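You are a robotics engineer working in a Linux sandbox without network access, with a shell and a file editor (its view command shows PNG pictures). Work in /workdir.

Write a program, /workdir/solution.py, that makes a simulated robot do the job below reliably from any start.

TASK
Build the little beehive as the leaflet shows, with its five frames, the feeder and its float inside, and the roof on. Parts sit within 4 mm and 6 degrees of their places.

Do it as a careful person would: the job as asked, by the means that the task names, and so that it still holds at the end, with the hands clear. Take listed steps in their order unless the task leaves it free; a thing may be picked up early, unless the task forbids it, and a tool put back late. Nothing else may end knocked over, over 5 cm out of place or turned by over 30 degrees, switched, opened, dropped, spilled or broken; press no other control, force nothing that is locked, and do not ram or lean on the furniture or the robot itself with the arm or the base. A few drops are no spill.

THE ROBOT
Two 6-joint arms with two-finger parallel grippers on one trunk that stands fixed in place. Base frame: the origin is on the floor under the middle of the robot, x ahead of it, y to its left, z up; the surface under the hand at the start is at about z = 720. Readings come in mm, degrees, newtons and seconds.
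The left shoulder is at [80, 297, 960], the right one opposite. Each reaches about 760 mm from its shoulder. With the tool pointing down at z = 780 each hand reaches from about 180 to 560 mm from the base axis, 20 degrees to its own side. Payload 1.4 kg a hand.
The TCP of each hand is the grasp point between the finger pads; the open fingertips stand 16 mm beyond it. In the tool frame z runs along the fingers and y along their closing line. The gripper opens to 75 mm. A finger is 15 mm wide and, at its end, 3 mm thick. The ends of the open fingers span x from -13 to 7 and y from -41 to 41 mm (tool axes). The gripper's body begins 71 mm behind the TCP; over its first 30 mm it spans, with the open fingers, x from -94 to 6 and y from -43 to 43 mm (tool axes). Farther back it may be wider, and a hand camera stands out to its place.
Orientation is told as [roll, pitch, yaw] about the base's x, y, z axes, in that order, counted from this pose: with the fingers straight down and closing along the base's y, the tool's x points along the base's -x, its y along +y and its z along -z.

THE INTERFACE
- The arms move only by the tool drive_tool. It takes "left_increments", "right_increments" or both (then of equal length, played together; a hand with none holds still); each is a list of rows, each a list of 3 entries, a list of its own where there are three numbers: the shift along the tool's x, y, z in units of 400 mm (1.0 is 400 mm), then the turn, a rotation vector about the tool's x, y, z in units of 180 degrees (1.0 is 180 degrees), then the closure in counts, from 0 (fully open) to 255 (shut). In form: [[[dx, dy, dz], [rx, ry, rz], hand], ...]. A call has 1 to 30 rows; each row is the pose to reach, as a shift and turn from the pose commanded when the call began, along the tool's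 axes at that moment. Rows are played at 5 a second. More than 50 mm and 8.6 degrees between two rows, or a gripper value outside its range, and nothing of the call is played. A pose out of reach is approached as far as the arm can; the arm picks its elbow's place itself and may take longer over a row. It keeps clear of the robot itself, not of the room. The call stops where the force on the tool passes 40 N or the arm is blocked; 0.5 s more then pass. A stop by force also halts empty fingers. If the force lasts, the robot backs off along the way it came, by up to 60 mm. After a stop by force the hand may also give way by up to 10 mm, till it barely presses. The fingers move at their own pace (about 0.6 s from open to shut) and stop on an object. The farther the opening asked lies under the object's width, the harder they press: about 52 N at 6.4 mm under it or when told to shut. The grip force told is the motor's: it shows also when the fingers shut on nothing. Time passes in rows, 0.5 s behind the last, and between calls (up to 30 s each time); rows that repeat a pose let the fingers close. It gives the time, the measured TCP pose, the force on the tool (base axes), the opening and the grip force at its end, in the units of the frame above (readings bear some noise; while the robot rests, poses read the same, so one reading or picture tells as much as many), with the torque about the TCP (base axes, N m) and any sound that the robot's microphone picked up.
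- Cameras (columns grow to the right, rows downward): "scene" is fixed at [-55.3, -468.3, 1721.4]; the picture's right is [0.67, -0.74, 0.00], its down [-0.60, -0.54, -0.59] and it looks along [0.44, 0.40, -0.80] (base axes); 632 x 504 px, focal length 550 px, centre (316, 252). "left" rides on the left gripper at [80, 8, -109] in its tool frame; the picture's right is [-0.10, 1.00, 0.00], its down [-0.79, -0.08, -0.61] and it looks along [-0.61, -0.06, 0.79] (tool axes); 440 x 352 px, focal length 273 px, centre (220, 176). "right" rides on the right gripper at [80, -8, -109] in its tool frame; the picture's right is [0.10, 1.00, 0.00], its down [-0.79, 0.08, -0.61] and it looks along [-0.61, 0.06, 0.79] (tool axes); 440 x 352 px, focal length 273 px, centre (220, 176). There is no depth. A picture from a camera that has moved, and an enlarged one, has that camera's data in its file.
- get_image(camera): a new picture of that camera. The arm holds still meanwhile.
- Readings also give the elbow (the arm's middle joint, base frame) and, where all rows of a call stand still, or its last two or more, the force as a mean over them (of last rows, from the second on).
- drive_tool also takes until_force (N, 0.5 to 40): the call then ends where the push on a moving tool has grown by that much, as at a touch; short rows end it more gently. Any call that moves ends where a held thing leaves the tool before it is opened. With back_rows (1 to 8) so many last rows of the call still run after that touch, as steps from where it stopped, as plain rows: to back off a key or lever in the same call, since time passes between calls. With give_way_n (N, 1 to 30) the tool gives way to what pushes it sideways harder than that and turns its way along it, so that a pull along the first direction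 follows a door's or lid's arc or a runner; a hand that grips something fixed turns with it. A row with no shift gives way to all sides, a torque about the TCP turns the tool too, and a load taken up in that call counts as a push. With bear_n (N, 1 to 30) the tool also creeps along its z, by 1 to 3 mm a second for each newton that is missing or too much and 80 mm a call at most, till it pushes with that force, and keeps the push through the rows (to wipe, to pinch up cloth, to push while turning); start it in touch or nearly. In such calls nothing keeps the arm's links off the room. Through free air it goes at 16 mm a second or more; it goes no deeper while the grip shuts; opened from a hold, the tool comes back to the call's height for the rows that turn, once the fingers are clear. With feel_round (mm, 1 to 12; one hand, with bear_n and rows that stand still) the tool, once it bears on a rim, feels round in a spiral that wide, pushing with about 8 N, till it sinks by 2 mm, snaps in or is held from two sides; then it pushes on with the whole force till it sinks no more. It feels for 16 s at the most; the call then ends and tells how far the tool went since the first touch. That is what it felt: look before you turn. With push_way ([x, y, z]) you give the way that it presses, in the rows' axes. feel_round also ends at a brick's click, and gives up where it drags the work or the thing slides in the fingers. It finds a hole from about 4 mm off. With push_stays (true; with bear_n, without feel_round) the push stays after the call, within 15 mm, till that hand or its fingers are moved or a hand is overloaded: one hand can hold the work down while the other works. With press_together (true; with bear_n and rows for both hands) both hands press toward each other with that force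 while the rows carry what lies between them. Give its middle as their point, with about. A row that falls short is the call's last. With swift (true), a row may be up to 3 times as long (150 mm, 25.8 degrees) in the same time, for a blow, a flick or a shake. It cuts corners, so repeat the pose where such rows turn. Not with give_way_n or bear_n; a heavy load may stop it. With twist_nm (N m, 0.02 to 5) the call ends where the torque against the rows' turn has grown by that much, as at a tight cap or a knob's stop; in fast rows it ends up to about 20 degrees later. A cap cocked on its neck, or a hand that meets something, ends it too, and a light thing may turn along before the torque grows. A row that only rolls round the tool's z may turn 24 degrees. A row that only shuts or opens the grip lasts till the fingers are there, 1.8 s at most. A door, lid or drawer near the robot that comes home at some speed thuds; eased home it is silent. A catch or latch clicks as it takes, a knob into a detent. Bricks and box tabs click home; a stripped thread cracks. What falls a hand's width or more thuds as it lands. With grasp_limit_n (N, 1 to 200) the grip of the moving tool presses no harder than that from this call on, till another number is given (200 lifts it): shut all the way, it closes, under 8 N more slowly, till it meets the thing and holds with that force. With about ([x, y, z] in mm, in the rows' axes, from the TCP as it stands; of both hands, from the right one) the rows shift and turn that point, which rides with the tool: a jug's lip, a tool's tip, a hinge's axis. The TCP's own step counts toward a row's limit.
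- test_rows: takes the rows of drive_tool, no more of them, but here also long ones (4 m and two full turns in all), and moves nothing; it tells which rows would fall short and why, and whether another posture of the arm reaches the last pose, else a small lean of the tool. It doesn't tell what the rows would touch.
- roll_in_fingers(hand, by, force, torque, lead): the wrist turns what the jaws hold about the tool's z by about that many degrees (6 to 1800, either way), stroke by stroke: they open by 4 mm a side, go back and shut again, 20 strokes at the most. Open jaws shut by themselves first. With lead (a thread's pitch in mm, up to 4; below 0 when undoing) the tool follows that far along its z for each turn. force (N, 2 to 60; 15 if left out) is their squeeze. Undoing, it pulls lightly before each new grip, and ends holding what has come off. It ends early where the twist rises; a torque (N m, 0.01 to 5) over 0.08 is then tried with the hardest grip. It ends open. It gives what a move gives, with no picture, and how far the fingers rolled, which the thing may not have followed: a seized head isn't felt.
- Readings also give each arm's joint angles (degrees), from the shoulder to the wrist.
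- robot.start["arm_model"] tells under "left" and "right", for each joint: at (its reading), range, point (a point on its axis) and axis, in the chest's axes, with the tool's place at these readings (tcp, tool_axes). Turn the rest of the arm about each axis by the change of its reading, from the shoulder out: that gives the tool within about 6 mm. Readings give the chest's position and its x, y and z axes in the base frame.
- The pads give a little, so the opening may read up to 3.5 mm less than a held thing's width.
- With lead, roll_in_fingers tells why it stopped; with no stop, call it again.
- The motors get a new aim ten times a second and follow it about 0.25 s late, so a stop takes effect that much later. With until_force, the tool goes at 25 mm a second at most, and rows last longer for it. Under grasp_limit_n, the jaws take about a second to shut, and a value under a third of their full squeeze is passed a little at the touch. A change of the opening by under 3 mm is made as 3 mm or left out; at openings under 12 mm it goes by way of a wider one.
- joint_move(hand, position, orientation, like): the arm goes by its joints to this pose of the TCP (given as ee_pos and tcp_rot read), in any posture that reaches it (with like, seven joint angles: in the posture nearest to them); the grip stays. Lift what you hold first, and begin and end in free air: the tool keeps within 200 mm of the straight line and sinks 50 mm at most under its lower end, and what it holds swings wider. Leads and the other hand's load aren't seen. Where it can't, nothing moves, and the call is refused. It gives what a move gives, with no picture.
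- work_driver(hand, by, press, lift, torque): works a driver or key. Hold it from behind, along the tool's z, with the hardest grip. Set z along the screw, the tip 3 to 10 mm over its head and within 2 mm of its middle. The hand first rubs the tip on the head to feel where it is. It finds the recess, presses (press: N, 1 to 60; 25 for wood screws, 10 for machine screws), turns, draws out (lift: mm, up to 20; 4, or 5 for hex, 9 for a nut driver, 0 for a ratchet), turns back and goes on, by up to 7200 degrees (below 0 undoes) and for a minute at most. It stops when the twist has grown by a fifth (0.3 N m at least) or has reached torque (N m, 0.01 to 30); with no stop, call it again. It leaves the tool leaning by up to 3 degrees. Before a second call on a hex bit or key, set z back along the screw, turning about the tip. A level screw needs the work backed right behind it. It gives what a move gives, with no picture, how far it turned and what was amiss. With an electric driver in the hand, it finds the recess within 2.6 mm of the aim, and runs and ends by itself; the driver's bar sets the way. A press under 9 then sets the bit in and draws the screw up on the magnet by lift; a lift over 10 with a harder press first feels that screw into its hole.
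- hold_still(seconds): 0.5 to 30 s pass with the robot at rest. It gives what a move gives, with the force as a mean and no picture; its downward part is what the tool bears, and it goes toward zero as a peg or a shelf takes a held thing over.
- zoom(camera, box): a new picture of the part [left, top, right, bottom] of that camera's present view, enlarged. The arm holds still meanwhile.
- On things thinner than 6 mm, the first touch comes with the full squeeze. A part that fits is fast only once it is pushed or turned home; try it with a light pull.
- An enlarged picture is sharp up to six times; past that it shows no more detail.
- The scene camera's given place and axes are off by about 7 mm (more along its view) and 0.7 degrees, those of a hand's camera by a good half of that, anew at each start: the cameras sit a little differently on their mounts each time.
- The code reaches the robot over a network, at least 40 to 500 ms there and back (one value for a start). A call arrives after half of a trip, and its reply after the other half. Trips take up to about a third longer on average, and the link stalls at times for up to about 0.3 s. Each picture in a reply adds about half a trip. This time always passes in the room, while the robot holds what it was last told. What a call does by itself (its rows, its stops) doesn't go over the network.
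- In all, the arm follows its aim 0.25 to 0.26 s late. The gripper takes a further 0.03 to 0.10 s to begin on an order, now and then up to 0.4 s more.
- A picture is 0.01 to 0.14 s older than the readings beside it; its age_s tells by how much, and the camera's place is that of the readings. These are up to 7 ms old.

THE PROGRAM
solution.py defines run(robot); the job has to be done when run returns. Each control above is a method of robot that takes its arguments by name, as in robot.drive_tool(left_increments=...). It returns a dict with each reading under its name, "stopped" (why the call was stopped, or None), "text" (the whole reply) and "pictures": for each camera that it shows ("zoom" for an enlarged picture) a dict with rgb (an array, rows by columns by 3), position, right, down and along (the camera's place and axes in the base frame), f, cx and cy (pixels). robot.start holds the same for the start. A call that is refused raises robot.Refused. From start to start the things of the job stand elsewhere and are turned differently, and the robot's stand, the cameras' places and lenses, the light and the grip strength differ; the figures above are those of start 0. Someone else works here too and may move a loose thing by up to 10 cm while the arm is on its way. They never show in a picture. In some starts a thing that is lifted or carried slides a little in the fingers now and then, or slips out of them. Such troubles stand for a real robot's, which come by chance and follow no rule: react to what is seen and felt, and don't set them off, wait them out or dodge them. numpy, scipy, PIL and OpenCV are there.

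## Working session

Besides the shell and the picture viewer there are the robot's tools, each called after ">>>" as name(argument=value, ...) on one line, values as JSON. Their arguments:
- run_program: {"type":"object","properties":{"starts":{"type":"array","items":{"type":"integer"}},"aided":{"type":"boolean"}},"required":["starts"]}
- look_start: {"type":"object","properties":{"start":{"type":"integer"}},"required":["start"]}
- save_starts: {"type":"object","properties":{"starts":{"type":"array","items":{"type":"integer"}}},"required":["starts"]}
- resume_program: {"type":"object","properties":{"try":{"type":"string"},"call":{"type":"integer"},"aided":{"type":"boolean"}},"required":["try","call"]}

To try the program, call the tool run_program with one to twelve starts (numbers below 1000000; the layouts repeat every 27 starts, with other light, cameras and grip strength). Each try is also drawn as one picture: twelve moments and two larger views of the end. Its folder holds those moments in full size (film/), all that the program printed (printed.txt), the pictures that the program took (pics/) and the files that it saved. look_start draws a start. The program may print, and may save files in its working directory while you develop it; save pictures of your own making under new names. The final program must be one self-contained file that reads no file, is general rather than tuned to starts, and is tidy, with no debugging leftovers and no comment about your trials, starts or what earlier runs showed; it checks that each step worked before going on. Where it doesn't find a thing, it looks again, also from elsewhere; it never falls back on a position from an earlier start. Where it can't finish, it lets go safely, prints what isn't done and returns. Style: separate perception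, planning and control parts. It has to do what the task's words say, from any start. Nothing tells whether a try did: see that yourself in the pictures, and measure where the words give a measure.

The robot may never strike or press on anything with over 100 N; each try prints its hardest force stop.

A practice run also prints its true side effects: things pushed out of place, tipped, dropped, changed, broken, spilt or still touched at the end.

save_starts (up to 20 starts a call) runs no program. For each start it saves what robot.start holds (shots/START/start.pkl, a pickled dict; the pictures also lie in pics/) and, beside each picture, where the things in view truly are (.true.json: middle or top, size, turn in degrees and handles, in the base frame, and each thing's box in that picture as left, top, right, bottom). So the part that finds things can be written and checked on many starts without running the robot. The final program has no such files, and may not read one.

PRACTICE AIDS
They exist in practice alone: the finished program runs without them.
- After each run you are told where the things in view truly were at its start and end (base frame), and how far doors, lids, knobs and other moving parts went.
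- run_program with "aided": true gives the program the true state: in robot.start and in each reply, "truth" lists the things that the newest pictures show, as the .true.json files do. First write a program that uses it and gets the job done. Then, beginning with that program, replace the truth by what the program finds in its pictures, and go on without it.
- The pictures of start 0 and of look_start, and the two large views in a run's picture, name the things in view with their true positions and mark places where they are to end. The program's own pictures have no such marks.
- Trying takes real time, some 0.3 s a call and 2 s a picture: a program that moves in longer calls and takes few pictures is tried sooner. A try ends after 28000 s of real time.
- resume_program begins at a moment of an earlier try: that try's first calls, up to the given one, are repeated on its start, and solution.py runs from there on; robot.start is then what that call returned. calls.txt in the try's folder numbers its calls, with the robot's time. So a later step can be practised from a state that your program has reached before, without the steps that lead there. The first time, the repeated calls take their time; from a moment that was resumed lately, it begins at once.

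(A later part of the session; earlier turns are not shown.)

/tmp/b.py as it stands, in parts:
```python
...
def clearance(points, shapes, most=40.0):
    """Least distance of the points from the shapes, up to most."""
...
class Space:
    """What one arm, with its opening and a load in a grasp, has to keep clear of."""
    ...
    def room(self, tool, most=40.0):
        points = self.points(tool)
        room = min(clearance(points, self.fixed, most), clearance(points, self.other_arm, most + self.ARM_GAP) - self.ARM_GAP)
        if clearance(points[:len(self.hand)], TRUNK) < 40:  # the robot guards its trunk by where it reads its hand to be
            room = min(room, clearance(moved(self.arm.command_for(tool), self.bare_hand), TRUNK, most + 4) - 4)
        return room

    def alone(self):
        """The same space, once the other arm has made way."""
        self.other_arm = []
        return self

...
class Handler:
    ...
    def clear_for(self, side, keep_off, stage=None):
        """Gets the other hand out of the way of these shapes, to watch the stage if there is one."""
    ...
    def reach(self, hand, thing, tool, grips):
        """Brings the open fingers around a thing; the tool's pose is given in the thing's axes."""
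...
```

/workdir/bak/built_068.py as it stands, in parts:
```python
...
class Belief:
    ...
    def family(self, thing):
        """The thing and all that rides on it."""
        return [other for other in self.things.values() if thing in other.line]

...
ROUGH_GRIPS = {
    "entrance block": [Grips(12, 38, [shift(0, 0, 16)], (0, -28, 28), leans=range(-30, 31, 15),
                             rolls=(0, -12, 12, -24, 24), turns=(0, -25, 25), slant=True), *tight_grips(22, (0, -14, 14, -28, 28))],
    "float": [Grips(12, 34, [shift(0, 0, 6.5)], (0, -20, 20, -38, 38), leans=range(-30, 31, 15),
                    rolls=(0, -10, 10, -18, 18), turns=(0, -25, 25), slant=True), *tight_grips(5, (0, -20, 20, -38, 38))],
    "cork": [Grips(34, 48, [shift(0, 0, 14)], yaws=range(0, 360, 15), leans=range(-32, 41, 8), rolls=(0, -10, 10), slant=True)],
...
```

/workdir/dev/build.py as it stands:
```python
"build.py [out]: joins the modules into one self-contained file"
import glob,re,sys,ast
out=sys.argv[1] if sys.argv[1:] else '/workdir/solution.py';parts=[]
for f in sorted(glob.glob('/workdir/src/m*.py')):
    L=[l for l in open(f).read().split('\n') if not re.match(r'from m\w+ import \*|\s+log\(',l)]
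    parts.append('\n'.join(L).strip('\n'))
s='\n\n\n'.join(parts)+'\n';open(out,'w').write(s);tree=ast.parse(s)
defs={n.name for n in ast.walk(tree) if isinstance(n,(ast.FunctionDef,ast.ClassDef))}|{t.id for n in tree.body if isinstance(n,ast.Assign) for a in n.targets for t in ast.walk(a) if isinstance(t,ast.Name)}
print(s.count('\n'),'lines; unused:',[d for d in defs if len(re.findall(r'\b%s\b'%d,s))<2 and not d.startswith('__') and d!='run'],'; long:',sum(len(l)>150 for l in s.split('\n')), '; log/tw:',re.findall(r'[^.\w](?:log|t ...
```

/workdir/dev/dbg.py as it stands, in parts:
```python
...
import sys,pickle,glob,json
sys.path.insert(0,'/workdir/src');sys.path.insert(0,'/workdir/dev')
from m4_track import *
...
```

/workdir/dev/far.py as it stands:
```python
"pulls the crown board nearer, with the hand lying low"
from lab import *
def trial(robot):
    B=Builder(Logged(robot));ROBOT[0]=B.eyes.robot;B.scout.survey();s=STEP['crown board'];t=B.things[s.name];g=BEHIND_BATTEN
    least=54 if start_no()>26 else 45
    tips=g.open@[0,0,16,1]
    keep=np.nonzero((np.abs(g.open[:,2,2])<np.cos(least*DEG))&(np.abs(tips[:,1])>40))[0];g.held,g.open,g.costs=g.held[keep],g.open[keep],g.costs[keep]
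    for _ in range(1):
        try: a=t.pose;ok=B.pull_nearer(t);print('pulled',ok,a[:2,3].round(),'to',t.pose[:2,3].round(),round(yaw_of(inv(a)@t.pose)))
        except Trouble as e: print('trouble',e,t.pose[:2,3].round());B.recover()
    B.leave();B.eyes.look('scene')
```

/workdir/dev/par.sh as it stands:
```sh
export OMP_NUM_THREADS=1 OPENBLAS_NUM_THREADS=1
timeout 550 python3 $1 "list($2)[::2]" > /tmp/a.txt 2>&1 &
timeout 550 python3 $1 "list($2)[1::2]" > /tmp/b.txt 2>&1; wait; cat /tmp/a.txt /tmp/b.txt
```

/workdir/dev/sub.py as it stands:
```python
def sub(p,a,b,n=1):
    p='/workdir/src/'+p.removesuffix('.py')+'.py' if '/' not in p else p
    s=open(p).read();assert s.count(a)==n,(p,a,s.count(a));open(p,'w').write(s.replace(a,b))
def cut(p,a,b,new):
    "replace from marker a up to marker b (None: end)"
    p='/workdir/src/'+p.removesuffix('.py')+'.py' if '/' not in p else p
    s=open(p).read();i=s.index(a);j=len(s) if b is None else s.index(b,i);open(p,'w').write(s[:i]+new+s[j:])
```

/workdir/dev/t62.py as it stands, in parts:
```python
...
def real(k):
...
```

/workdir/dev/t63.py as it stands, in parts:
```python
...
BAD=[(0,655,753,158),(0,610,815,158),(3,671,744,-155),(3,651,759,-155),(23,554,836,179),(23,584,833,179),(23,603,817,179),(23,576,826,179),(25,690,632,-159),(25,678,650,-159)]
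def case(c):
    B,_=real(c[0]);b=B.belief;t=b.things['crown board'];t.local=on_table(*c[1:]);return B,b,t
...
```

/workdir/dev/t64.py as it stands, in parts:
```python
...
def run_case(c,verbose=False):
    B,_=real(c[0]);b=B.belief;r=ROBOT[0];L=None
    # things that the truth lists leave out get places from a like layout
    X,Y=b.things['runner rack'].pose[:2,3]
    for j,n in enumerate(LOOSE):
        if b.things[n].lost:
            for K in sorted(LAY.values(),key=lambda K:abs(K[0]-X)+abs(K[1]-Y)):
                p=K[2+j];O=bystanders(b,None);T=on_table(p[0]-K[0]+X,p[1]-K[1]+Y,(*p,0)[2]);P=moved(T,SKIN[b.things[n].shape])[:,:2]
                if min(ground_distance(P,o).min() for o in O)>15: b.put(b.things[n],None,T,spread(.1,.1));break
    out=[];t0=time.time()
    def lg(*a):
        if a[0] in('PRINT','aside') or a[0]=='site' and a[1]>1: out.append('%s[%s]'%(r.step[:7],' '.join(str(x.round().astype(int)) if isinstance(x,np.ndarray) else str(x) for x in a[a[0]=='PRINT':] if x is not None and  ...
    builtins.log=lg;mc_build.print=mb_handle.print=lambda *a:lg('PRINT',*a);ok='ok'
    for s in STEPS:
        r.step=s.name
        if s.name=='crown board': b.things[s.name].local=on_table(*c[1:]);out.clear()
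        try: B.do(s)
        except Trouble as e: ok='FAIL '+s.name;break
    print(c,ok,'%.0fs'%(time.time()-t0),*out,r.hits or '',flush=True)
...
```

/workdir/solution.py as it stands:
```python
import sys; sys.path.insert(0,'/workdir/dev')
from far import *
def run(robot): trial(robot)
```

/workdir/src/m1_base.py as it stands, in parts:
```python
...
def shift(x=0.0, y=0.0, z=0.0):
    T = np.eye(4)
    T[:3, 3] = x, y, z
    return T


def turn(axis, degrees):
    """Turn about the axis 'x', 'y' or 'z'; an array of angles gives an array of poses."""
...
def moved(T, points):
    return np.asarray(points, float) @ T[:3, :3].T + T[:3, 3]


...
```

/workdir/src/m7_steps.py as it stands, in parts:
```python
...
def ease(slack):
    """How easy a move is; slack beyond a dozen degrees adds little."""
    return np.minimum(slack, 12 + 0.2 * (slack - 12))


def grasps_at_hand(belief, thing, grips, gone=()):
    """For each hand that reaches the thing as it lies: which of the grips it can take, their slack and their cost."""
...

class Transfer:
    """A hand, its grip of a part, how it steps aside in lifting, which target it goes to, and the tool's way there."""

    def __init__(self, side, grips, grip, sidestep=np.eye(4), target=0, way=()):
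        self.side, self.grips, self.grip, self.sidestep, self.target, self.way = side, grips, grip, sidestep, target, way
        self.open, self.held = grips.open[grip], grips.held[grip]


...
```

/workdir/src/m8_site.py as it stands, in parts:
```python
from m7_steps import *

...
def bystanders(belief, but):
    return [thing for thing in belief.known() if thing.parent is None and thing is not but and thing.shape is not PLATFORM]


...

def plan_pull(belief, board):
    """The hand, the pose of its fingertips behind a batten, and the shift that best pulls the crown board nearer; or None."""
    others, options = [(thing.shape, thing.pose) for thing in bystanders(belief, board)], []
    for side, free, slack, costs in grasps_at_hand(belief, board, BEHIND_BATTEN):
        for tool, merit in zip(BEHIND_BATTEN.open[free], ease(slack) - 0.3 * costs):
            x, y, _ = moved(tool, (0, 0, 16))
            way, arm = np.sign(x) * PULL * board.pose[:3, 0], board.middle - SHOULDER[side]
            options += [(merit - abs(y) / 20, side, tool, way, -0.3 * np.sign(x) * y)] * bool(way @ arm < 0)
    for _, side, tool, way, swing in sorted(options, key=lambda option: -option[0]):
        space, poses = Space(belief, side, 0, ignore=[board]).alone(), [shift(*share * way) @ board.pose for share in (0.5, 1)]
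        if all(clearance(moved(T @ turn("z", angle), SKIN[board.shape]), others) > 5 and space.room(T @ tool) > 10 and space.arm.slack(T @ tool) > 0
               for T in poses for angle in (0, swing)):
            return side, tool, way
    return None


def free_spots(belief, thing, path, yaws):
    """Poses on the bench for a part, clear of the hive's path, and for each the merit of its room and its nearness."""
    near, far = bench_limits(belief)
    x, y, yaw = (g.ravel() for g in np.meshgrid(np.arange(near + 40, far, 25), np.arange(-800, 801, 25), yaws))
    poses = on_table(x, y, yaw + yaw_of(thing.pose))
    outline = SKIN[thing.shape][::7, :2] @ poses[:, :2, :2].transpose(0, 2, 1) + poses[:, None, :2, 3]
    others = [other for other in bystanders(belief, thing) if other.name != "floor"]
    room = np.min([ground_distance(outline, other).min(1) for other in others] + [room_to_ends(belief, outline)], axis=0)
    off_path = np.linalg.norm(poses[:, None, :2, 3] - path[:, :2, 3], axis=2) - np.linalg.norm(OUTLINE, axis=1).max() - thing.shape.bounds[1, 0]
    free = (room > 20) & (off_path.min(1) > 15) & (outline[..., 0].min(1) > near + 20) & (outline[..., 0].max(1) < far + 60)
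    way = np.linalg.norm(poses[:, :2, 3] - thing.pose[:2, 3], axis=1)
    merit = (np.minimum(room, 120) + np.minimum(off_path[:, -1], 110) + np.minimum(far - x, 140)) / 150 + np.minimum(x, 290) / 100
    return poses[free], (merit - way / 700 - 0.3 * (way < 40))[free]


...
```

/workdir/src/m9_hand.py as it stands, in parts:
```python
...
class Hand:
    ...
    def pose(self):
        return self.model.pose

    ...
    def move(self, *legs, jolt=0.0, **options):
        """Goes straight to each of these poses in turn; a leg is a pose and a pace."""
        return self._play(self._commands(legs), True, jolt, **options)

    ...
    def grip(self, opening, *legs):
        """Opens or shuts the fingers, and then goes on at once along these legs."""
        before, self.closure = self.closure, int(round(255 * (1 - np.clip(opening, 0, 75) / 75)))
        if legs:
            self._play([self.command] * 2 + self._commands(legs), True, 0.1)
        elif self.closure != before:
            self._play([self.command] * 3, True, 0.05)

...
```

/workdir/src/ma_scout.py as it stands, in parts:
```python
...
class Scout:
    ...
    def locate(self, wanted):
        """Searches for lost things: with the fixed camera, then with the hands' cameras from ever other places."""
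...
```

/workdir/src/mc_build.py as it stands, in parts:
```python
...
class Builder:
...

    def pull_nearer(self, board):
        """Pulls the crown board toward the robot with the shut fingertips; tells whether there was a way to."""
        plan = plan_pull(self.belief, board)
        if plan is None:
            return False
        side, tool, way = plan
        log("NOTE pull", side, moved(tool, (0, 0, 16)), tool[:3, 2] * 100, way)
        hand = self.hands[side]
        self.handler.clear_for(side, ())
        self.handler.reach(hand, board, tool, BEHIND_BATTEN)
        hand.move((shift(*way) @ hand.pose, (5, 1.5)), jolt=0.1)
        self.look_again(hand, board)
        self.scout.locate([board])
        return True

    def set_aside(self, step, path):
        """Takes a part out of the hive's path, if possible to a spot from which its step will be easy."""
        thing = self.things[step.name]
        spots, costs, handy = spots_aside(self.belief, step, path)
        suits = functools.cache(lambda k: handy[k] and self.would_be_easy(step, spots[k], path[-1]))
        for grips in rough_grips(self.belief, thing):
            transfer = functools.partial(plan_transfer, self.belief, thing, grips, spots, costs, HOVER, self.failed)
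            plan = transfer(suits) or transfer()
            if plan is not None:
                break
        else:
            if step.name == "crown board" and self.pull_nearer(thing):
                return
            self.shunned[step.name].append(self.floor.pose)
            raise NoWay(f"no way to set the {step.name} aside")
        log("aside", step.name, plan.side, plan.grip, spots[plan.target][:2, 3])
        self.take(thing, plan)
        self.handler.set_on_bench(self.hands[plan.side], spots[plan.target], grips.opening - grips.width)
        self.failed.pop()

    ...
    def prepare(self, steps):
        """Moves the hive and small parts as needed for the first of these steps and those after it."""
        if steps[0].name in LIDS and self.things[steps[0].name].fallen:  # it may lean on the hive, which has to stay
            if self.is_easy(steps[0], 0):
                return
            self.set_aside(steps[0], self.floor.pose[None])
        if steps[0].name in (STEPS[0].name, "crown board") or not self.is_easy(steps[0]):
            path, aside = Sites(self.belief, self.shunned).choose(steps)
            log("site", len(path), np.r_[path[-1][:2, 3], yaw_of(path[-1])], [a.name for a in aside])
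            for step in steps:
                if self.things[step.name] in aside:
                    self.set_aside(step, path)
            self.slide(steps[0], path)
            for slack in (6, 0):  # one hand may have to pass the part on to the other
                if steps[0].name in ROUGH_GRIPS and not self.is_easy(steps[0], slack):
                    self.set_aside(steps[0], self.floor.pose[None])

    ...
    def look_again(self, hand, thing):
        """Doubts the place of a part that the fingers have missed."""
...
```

>>> run_program(starts=[23,50,27,30])

```text
start 23: the program ran to its end; ended at 233 s after 89 calls; force stops 0; side effects: none; picture: runs/071_start23/film.png
truly, at the start (base frame, mm): hive floor middle [440.0, 200.0, 785.0], turned 80.0 degrees; hive end wall middle [425.0, 580.0, 785.0], turned -90.0 degrees; hive end wall middle [425.0, 543.0, 785.0], turned -90.0 degrees; hive front wall middle [425.0, 499.0, 785.0], turned 0.0 degrees; hive back wall middle [425.0, 446.0, 785.0], turned 0.0 degrees; notched runner middle [425.0, 403.0, 743.0], turned 0.0 degrees; notched runner middle [425.0, 370.0, 743.0], turned 0.0 degrees; comb frame middle [455.0, 28.0, 774.0], turned -90.0 degrees; comb frame middle [455.0, -12.0, 774.0], turned -90.0 degrees; comb frame middle [455.0, -52.0, 774.0], turned -90.0 degrees; comb frame middle [455.0, -92.0, 774.0], turned -90.0 degrees; comb frame middle [455.0, -132.0, 774.0], turned -90.0 degrees; syrup feeder middle [455.0, -172.0, 774.0], turned -90.0 degrees; feeder float middle [307.0, -134.0, 726.0], turned -58.0 degrees; entrance block middle [242.0, 541.0, 735.0], turned -71.0 degrees; crown board middle [528.0, 809.0, 734.0], turned 179.0 degrees
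truly, at the end (base frame, mm): hive floor middle [440.0, 200.0, 785.0], turned 80.0 degrees; hive end wall middle [425.0, 580.0, 785.0], turned -90.0 degrees; hive end wall middle [425.0, 543.0, 785.0], turned -90.0 degrees; hive front wall middle [425.0, 499.0, 785.0], turned 0.0 degrees; hive back wall middle [425.0, 446.0, 785.0], turned 0.0 degrees; notched runner middle [425.0, 403.0, 743.0], turned 0.0 degrees; notched runner middle [425.0, 370.0, 743.0], turned 0.0 degrees; comb frame middle [455.0, 28.0, 774.0], turned -90.0 degrees; comb frame middle [455.0, -12.0, 774.0], turned -90.0 degrees; comb frame middle [455.0, -52.0, 774.0], turned -90.0 degrees; comb frame middle [455.0, -92.0, 774.0], turned -90.0 degrees; comb frame middle [455.0, -132.0, 774.0], turned -90.0 degrees; syrup feeder middle [455.0, -172.0, 774.0], turned -90.0 degrees; feeder float middle [307.0, -134.0, 726.0], turned -58.0 degrees; entrance block middle [242.0, 541.0, 735.0], turned -71.0 degrees; crown board middle [511.0, 814.0, 734.0], turned 170.0 degrees
pulled True [532. 808.] to [515. 813.] 171

start 50: the program ran to its end; ended at 246 s after 80 calls; force stops 0; side effects: none; picture: runs/071_start50/film.png
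truly, at the start (base frame, mm): hive floor middle [440.0, 200.0, 785.0], turned 80.0 degrees; hive end wall middle [425.0, 580.0, 785.0], turned -90.0 degrees; hive end wall middle [425.0, 543.0, 785.0], turned -90.0 degrees; hive front wall middle [425.0, 499.0, 785.0], turned 0.0 degrees; hive back wall middle [425.0, 446.0, 785.0], turned 0.0 degrees; notched runner middle [425.0, 403.0, 743.0], turned 0.0 degrees; notched runner middle [425.0, 370.0, 743.0], turned 0.0 degrees; comb frame middle [455.0, 28.0, 774.0], turned -90.0 degrees; comb frame middle [455.0, -12.0, 774.0], turned -90.0 degrees; comb frame middle [455.0, -52.0, 774.0], turned -90.0 degrees; comb frame middle [455.0, -92.0, 774.0], turned -90.0 degrees; comb frame middle [455.0, -132.0, 774.0], turned -90.0 degrees; syrup feeder middle [455.0, -172.0, 774.0], turned -90.0 degrees; feeder float middle [307.0, -134.0, 726.0], turned -58.0 degrees; entrance block middle [242.0, 541.0, 735.0], turned -71.0 degrees; crown board middle [528.0, 809.0, 734.0], turned 179.0 degrees
truly, at the end (base frame, mm): hive floor middle [440.0, 200.0, 785.0], turned 80.0 degrees; hive end wall middle [425.0, 580.0, 785.0], turned -90.0 degrees; hive end wall middle [425.0, 543.0, 785.0], turned -90.0 degrees; hive front wall middle [425.0, 499.0, 785.0], turned 0.0 degrees; hive back wall middle [425.0, 446.0, 785.0], turned 0.0 degrees; notched runner middle [425.0, 403.0, 743.0], turned 0.0 degrees; notched runner middle [425.0, 370.0, 743.0], turned 0.0 degrees; comb frame middle [455.0, 28.0, 774.0], turned -90.0 degrees; comb frame middle [455.0, -12.0, 774.0], turned -90.0 degrees; comb frame middle [455.0, -52.0, 774.0], turned -90.0 degrees; comb frame middle [455.0, -92.0, 774.0], turned -90.0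 degrees; comb frame middle [455.0, -132.0, 774.0], turned -90.0 degrees; syrup feeder middle [455.0, -172.0, 774.0], turned -90.0 degrees; feeder float middle [307.0, -134.0, 726.0], turned -58.0 degrees; entrance block middle [242.0, 541.0, 735.0], turned -71.0 degrees; crown board middle [465.0, 802.0, 734.0], turned 164.0 degrees
pulled True [529. 809.] to [466. 802.] 165

start 27: the program ran to its end; ended at 239 s after 92 calls; force stops 0; side effects: none; picture: runs/071_start27/film.png
truly, at the start (base frame, mm): hive floor middle [484.0, 207.0, 785.0], turned 179.0 degrees; hive end wall middle [475.0, 580.0, 785.0], turned -90.0 degrees; hive end wall middle [475.0, 543.0, 785.0], turned -90.0 degrees; hive front wall middle [475.0, 500.0, 785.0], turned 0.0 degrees; hive back wall middle [475.0, 447.0, 785.0], turned 0.0 degrees; notched runner middle [475.0, 403.0, 743.0], turned 0.0 degrees; notched runner middle [475.0, 370.0, 743.0], turned 0.0 degrees; comb frame middle [505.0, 28.0, 774.0], turned -90.0 degrees; comb frame middle [505.0, -12.0, 774.0], turned -90.0 degrees; comb frame middle [505.0, -52.0, 774.0], turned -90.0 degrees; comb frame middle [505.0, -92.0, 774.0], turned -90.0 degrees; comb frame middle [505.0, -132.0, 774.0], turned -90.0 degrees; syrup feeder middle [505.0, -172.0, 774.0], turned -90.0 degrees; feeder float middle [348.0, -10.0, 726.0], turned -3.0 degrees; entrance block middle [309.0, 352.0, 735.0], turned -97.0 degrees; crown board middle [557.0, 756.0, 734.0], turned 158.0 degrees
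truly, at the end (base frame, mm): hive floor middle [484.0, 207.0, 785.0], turned 179.0 degrees; hive end wall middle [475.0, 580.0, 785.0], turned -90.0 degrees; hive end wall middle [475.0, 543.0, 785.0], turned -90.0 degrees; hive front wall middle [475.0, 500.0, 785.0], turned 0.0 degrees; hive back wall middle [475.0, 447.0, 785.0], turned 0.0 degrees; notched runner middle [475.0, 403.0, 743.0], turned 0.0 degrees; notched runner middle [475.0, 370.0, 743.0], turned 0.0 degrees; comb frame middle [505.0, 28.0, 774.0], turned -90.0 degrees; comb frame middle [505.0, -12.0, 774.0], turned -90.0 degrees; comb frame middle [505.0, -52.0, 774.0], turned -90.0 degrees; comb frame middle [505.0, -92.0, 774.0], turned -90.0 degrees; comb frame middle [505.0, -132.0, 774.0], turned -90.0 degrees; syrup feeder middle [505.0, -172.0, 774.0], turned -90.0 degrees; feeder float middle [348.0, -10.0, 726.0], turned -3.0 degrees; entrance block middle [309.0, 352.0, 735.0], turned -97.0 degrees; crown board middle [503.0, 769.0, 734.0], turned 142.0 degrees
pulled True [554. 757.] to [500. 771.] -16

start 30: the program ran to its end; ended at 242 s after 94 calls; force stops 0; side effects: none; picture: runs/071_start30/film.png
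truly, at the start (base frame, mm): hive floor middle [409.0, 161.0, 785.0], turned 170.0 degrees; hive end wall middle [425.0, 530.0, 785.0], turned -90.0 degrees; hive end wall middle [425.0, 493.0, 785.0], turned -90.0 degrees; hive front wall middle [425.0, 449.0, 785.0], turned 0.0 degrees; hive back wall middle [425.0, 396.0, 785.0], turned 0.0 degrees; notched runner middle [425.0, 353.0, 743.0], turned 0.0 degrees; notched runner middle [425.0, 320.0, 743.0], turned 0.0 degrees; comb frame middle [455.0, -62.0, 774.0], turned -90.0 degrees; comb frame middle [455.0, -102.0, 774.0], turned -90.0 degrees; comb frame middle [455.0, -142.0, 774.0], turned -90.0 degrees; comb frame middle [455.0, -182.0, 774.0], turned -90.0 degrees; syrup feeder middle [455.0, -222.0, 774.0], turned -90.0 degrees; feeder float middle [277.0, -261.0, 726.0], turned 108.0 degrees; entrance block middle [230.0, 275.0, 735.0], turned 112.0 degrees; crown board middle [573.0, 744.0, 734.0], turned -155.0 degrees; feed hole cork middle [224.0, -64.0, 732.0], turned 98.0 degrees
truly, at the end (base frame, mm): hive floor middle [409.0, 161.0, 785.0], turned 170.0 degrees; hive end wall middle [425.0, 530.0, 785.0], turned -90.0 degrees; hive end wall middle [425.0, 493.0, 785.0], turned -90.0 degrees; hive front wall middle [425.0, 449.0, 785.0], turned 0.0 degrees; hive back wall middle [425.0, 396.0, 785.0], turned 0.0 degrees; notched runner middle [425.0, 353.0, 743.0], turned 0.0 degrees; notched runner middle [425.0, 320.0, 743.0], turned 0.0 degrees; comb frame middle [455.0, -22.0, 774.0], turned -90.0 degrees; comb frame middle [455.0, -62.0, 774.0], turned -90.0 degrees; comb frame middle [455.0, -102.0, 774.0], turned -90.0 degrees; comb frame middle [455.0, -142.0, 774.0],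 turned -90.0 degrees; comb frame middle [455.0, -182.0, 774.0], turned -90.0 degrees; syrup feeder middle [455.0, -222.0, 774.0], turned -90.0 degrees; feeder float middle [277.0, -261.0, 726.0], turned 108.0 degrees; entrance block middle [230.0, 275.0, 735.0], turned 112.0 degrees; crown board middle [508.0, 721.0, 734.0], turned -145.0 degrees
pulled True [565. 742.] to [500. 719.] 10
```

```bash
cd /workdir; cp bak/src_t/mc_build.py src/; python3 - <<'EOF'
import sys;sys.path.insert(0,'/workdir/dev')
from sub import *
sub('mc_build','''    def set_aside(self, step, path):''','''    def pull_nearer(self, board):
        """Pulls the crown board toward the robot with the shut fingertips, for as long as it lies too far out for a good grip."""
        for _ in range(4):
            plan = None if board.fallen or within_reach(self.belief, board) else plan_pull(self.belief, board)
            if plan is None:
                return
            side, tool, way = plan
            log("NOTE pull", side, moved(tool, (0, 0, 16)), tool[:3, 2] * 100, way)
            hand = self.hands[side]
            self.handler.clear_for(side, ())
            self.handler.reach(hand, board, tool, BEHIND_BATTEN)
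            hand.move((shift(*way) @ hand.pose, (5, 1.5)), jolt=0.1)
            self.look_again(hand, board)
            self.scout.locate([board])

    def set_aside(self, step, path):''')
sub('mc_build','''        if steps[0].name in LIDS and self.things''','''        if steps[0].name == "crown board":
            self.pull_nearer(self.things["crown board"])
        if steps[0].name in LIDS and self.things''')
sub('m7_steps','''class Transfer:''','''def within_reach(belief, thing):
    """Whether a hand can take a part by a rough grip with slack to spare."""
    return any(slack.max() > 9 for grips in ROUGH_GRIPS[thing.name] for _, _, slack, _ in grasps_at_hand(belief, thing, grips))


class Transfer:''')
cut('m8_site','def plan_pull','def free_spots','''def plan_pull(belief, board):
    """The hand, the pose of its fingertips behind a batten, and the shift that best pulls the crown board nearer; or None."""
    others, options = [(thing.shape, thing.pose) for thing in bystanders(belief, board)], []
    for side, free, slack, costs in grasps_at_hand(belief, board, BEHIND_BATTEN):
        for tool, merit in zip(BEHIND_BATTEN.open[free], ease(slack) - 0.3 * costs):
            x, y, _ = moved(tool, (0, 0, 16))
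            way, swing = np.sign(x) * PULL * board.pose[:3, 0], -0.3 * np.sign(x) * y  # pulled off its middle, the board swings round
            if way @ (board.middle - SHOULDER[side]) < 0:
                options.append((merit - abs(y) / 20, side, tool, way, swing))
    for _, side, tool, way, swing in sorted(options, key=lambda option: -option[0]):
        space, poses = Space(belief, side, 0, ignore=[board]).alone(), [shift(*share * way) @ board.pose for share in (0.5, 1)]
        swept = np.concatenate([moved(T @ turn("z", angle), SKIN[board.shape]) for T in poses for angle in (0, swing)])
        if clearance(swept, others) > 5 and all(space.room(T @ tool) > 10 and space.arm.slack(T @ tool) > 0 for T in poses):
            return side, tool, way
    return None


''')
EOF
cd dev; cat > t67.py <<'EOF'
from t63 import *
def best(b,t): return [round(float(max([x.max() for s,f,x,_ in grasps_at_hand(b,t,g)],default=0))) for g in (STEP['crown board'].grips,*ROUGH_GRIPS['crown board'])]
out=[]
for k in range(26):
    B,_=real(k);b=B.belief;t=b.things['crown board']
    for n in SLOTS: b.things[n].lost=True
    out.append((k,best(b,t)))
print(out)
for c in BAD:
    B,b,t=case(c)
    for n in SLOTS: b.things[n].lost=True
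    print(c,end=' ')
    for _ in range(4):
        p=None if within_reach(b,t) else plan_pull(b,t)
        if p is None: break
        s,tool,way=p;x,y,_=moved(tool,(0,0,16));t.local=shift(*way*.65)@t.local@turn('z',-.3*np.sign(x)*y);print(best(b,t),end=' ')
    print()
EOF
OMP_NUM_THREADS=1 python3 t67.py
```

```text
[(0, [6, 19, 14]), (1, [22, 40, 40]), (2, [15, 24, 29]), (3, [0, 16, 17]), (4, [29, 36, 33]), (5, [42, 49, 49]), (6, [27, 41, 38]), (7, [41, 45, 44]), (8, [37, 49, 46]), (9, [21, 39, 39]), (10, [38, 49, 46]), (11, [21, 39, 39]), (12, [21, 38, 39]), (13, [40, 48, 47]), (14, [24, 41, 42]), (15, [47, 49, 48]), (16, [42, 48, 48]), (17, [49, 49, 50]), (18, [28, 36, 34]), (19, [37, 48, 48]), (20, [22, 33, 30]), (21, [49, 49, 47]), (22, [31, 37, 41]), (23, [0, 16, 13]), (24, [34, 43, 40]), (25, [0, 24, 25])]
(0, 655, 753, 158) [0, 0, 11] 
(0, 610, 815, 158) [0, 0, 4] [0, 0, 8] [0, 0, 11] 
(3, 671, 744, -155) 
(3, 651, 759, -155) 
(23, 554, 836, 179) [0, 13, 19] 
(23, 584, 833, 179) [0, 7, 14] 
(23, 603, 817, 179) [0, 7, 13] 
(23, 576, 826, 179) [0, 12, 17] 
(25, 690, 632, -159) [0, 22, 22] 
(25, 678, 650, -159) [0, 21, 20] 
```

```bash
cd /workdir; python3 - <<'EOF'
import sys;sys.path.insert(0,'/workdir/dev')
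from sub import *
cut('m7_steps','def within_reach','class Transfer','''def within_reach(belief, thing):
    """Whether a hand can take a part by a rough grip with slack to spare, once the hive is out of its way."""
    hive = belief.family(belief.things["floor"])
    return any(slack.max() > 12 for grips in ROUGH_GRIPS[thing.name] for _, _, slack, _ in grasps_at_hand(belief, thing, grips, hive))


''')
EOF
python3 dev/build.py; diff bak/built_068.py solution.py; cd dev; bash par.sh t64.py "[0,4,7,8]"
```

```text
3325 lines; unused: [] ; long: 0 ; log/tw: []
1711a1712,1715
> # Where the shut fingertips hook behind a batten of a crown board that no grip reaches, and how far they then pull.
> BEHIND_BATTEN, PULL = Grips(0, 0, [shift(x, y, 16) for x in (-20, 20) for y in (-25, 25, -48, 48)], yaws=range(0, 360, 10),
>                             leans=(35, 48), rolls=(0, -30, 30, -45, 45), shallow=True, room=2.5), 90.0
> 
1785a1790,1795
> def within_reach(belief, thing):
>     """Whether a hand can take a part by a rough grip with slack to spare, once the hive is out of its way."""
>     hive = belief.family(belief.things["floor"])
>     return any(slack.max() > 12 for grips in ROUGH_GRIPS[thing.name] for _, _, slack, _ in grasps_at_hand(belief, thing, grips, hive))
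> 
> 
2020a2031,2047
> def plan_pull(belief, board):
>     """The hand, the pose of its fingertips behind a batten, and the shift that best pulls the crown board nearer; or None."""
>     others, options = [(thing.shape, thing.pose) for thing in bystanders(belief, board)], []
>     for side, free, slack, costs in grasps_at_hand(belief, board, BEHIND_BATTEN):
>         for tool, merit in zip(BEHIND_BATTEN.open[free], ease(slack) - 0.3 * costs):
>             x, y, _ = moved(tool, (0, 0, 16))
>             way, swing = np.sign(x) * PULL * board.pose[:3, 0], -0.3 * np.sign(x) * y  # pulled off its middle, the board swings round
>             if way @ (board.middle - SHOULDER[side]) < 0:
>                 options.append((merit - abs(y) / 20, side, tool, way, swing))
>     for _, side, tool, way, swing in sorted(options, key=lambda option: -option[0]):
>         space, poses = Space(belief, side, 0, ignore=[board]).alone(), [shift(*share * way) @ board.pose for share in (0.5, 1)]
>         swept = np.concatenate([moved(T @ turn("z", angle), SKIN[board.shape]) for T in poses for angle in (0, swing)])
>         if clearance(swept, others) > 5 and all(space.room(T @ tool) > 10 and space.arm.slack(T @ tool) > 0 for T in poses):
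>             return side, tool, way
>     return None
> 
> 
3020a3048,3061
>     def pull_nearer(self, board):
>         """Pulls the crown board toward the robot with the shut fingertips, for as long as it lies too far out for a good grip."""
>         for _ in range(4):
>             plan = None if board.fallen or within_reach(self.belief, board) else plan_pull(self.belief, board)
>             if plan is None:
>                 return
>             side, tool, way = plan
>             hand = self.hands[side]
>             self.handler.clear_for(side, ())
>             self.handler.reach(hand, board, tool, BEHIND_BATTEN)
>             hand.move((shift(*way) @ hand.pose, (5, 1.5)), jolt=0.1)
>             self.look_again(hand, board)
>             self.scout.locate([board])
> 
3061a3103,3104
>         if steps[0].name == "crown board":
>             self.pull_nearer(self.things["crown board"])
Traceback (most recent call last):
  File "/workdir/dev/t64.py", line 22, in <module>
    for k in eval(sys.argv[1]): run_case(BAD[k])
                                ~~~~~~~~^^^^^^^^
  File "/workdir/dev/t64.py", line 18, in run_case
    try: B.do(s)
         ~~~~^^^
  File "/workdir/src/mc_build.py", line 439, in do
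    self.prepare([later for later in STEPS[STEPS.index(step):] if self.floor not in self.things[later.name].line])
    ~~~~~~~~~~~~^^^^^^^^^^^^^^^^^^^^^^^^^^^^^^^^^^^^^^^^^^^^^^^^^^^^^^^^^^^^^^^^^^^^^^^^^^^^^^^^^^^^^^^^^^^^^^^^^^
  File "/workdir/src/mc_build.py", line 256, in prepare
    self.pull_nearer(self.things["crown board"])
    ~~~~~~~~~~~~~~~~^^^^^^^^^^^^^^^^^^^^^^^^^^^^
  File "/workdir/src/mc_build.py", line 210, in pull_nearer
    self.scout.locate([board])
    ~~~~~~~~~~~~~~~~~^^^^^^^^^
  File "/workdir/src/ma_scout.py", line 88, in locate
    self.search(camera, unsure)
    ~~~~~~~~~~~^^^^^^^^^^^^^^^^
  File "/workdir/src/ma_scout.py", line 60, in search
    self.eyes.find(picture, thing)
    ~~~~~~~~~~~~~~^^^^^^^^^^^^^^^^
  File "/workdir/dev/lab.py", line 63, in g
    try: r=f(self,*a,**k)
           ~^^^^^^^^^^^^^
  File "/workdir/src/m5_search.py", line 276, in find
    guesses = [guess for shape in shapes for guess in self._guesses(picture, thing, shape)]
                                                      ~~~~~~~~~~~~~^^^^^^^^^^^^^^^^^^^^^^^
  File "/workdir/src/m5_search.py", line 266, in _guesses
    search = Search(picture, group, [(other.shape, other.pose) for other in self.belief.known()] + self.belief.robot_shapes())
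  File "/workdir/src/m5_search.py", line 34, in __init__
    axis = picture.rays(picture.size[None] / 2)[0]
           ^^^^^^^^^^^^
AttributeError: 'NoneType' object has no attribute 'rays'
Traceback (most recent call last):
  File "/workdir/dev/t64.py", line 22, in <module>
    for k in eval(sys.argv[1]): run_case(BAD[k])
                                ~~~~~~~~^^^^^^^^
  File "/workdir/dev/t64.py", line 18, in run_case
    try: B.do(s)
         ~~~~^^^
  File "/workdir/src/mc_build.py", line 439, in do
    self.prepare([later for later in STEPS[STEPS.index(step):] if self.floor not in self.things[later.name].line])
    ~~~~~~~~~~~~^^^^^^^^^^^^^^^^^^^^^^^^^^^^^^^^^^^^^^^^^^^^^^^^^^^^^^^^^^^^^^^^^^^^^^^^^^^^^^^^^^^^^^^^^^^^^^^^^^
  File "/workdir/src/mc_build.py", line 256, in prepare
    self.pull_nearer(self.things["crown board"])
    ~~~~~~~~~~~~~~~~^^^^^^^^^^^^^^^^^^^^^^^^^^^^
  File "/workdir/src/mc_build.py", line 210, in pull_nearer
    self.scout.locate([board])
    ~~~~~~~~~~~~~~~~~^^^^^^^^^
  File "/workdir/src/ma_scout.py", line 88, in locate
    self.search(camera, unsure)
    ~~~~~~~~~~~^^^^^^^^^^^^^^^^
  File "/workdir/src/ma_scout.py", line 60, in search
    self.eyes.find(picture, thing)
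    ~~~~~~~~~~~~~~^^^^^^^^^^^^^^^^
  File "/workdir/dev/lab.py", line 63, in g
    try: r=f(self,*a,**k)
           ~^^^^^^^^^^^^^
  File "/workdir/src/m5_search.py", line 276, in find
    guesses = [guess for shape in shapes for guess in self._guesses(picture, thing, shape)]
                                                      ~~~~~~~~~~~~~^^^^^^^^^^^^^^^^^^^^^^^
  File "/workdir/src/m5_search.py", line 266, in _guesses
    search = Search(picture, group, [(other.shape, other.pose) for other in self.belief.known()] + self.belief.robot_shapes())
  File "/workdir/src/m5_search.py", line 34, in __init__
    axis = picture.rays(picture.size[None] / 2)[0]
           ^^^^^^^^^^^^
AttributeError: 'NoneType' object has no attribute 'rays'
```

>>> run_program(starts=[1049])

```text
start 1049: the program ran to its end; ended at 1424 s after 915 calls; force stops 0; side effects: none; picture: runs/072_start1049/film.png
truly, at the start (base frame, mm): hive floor middle [440.0, 200.0, 785.0], turned 80.0 degrees; hive end wall middle [425.0, 580.0, 785.0], turned -90.0 degrees; hive end wall middle [425.0, 543.0, 785.0], turned -90.0 degrees; hive front wall middle [425.0, 499.0, 785.0], turned 0.0 degrees; hive back wall middle [425.0, 446.0, 785.0], turned 0.0 degrees; notched runner middle [425.0, 403.0, 743.0], turned 0.0 degrees; notched runner middle [425.0, 370.0, 743.0], turned 0.0 degrees; comb frame middle [455.0, 28.0, 774.0], turned -90.0 degrees; comb frame middle [455.0, -12.0, 774.0], turned -90.0 degrees; comb frame middle [455.0, -52.0, 774.0], turned -90.0 degrees; comb frame middle [455.0, -92.0, 774.0], turned -90.0 degrees; comb frame middle [455.0, -132.0, 774.0], turned -90.0 degrees; syrup feeder middle [455.0, -172.0, 774.0], turned -90.0 degrees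; feeder float middle [307.0, -134.0, 726.0], turned -58.0 degrees; entrance block middle [242.0, 541.0, 735.0], turned -71.0 degrees; crown board middle [528.0, 809.0, 734.0], turned 179.0 degrees
truly, at the end (base frame, mm): hive floor middle [386.0, 182.0, 785.0], turned -159.0 degrees; hive end wall middle [294.0, 125.0, 792.0], turned -159.0 degrees; hive back wall middle [420.0, 100.0, 792.0], turned -159.0 degrees; crown board middle [392.0, 165.0, 859.0], turned 21.0 degrees; feed hole cork middle [393.0, 164.0, 858.0], turned -55.0 degrees; hive roof middle [393.0, 166.0, 867.0], turned 21.0 degrees
no way to bring the entrance block to its place
the hive is built; mm from their places: end wall 1: 0.4, end wall 2: 1.8, back wall: 2.2, front wall: 2.4, entrance block: 1.1, runner 1: 2.8, runner 2: 2.3, frame 1: 2.0, frame 2: 1.7, frame 3: 1.1, frame 4: 0.8, frame 5: 1.3, feeder: 0.8, float: 1.6, crown board: 0.8, cork: 0.2, roof: 1.4
```

```bash
cd /workdir && cp -r src bak/src_u && cp solution.py bak/built_072.py && python3 dev/build.py && cmp solution.py bak/built_072.py && wc -l solution.py && ls runs | tail -5
```

```text
3325 lines; unused: [] ; long: 0 ; log/tw: []
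3325 solution.py
071_start23
071_start27
071_start30
071_start50
072_start1049
```

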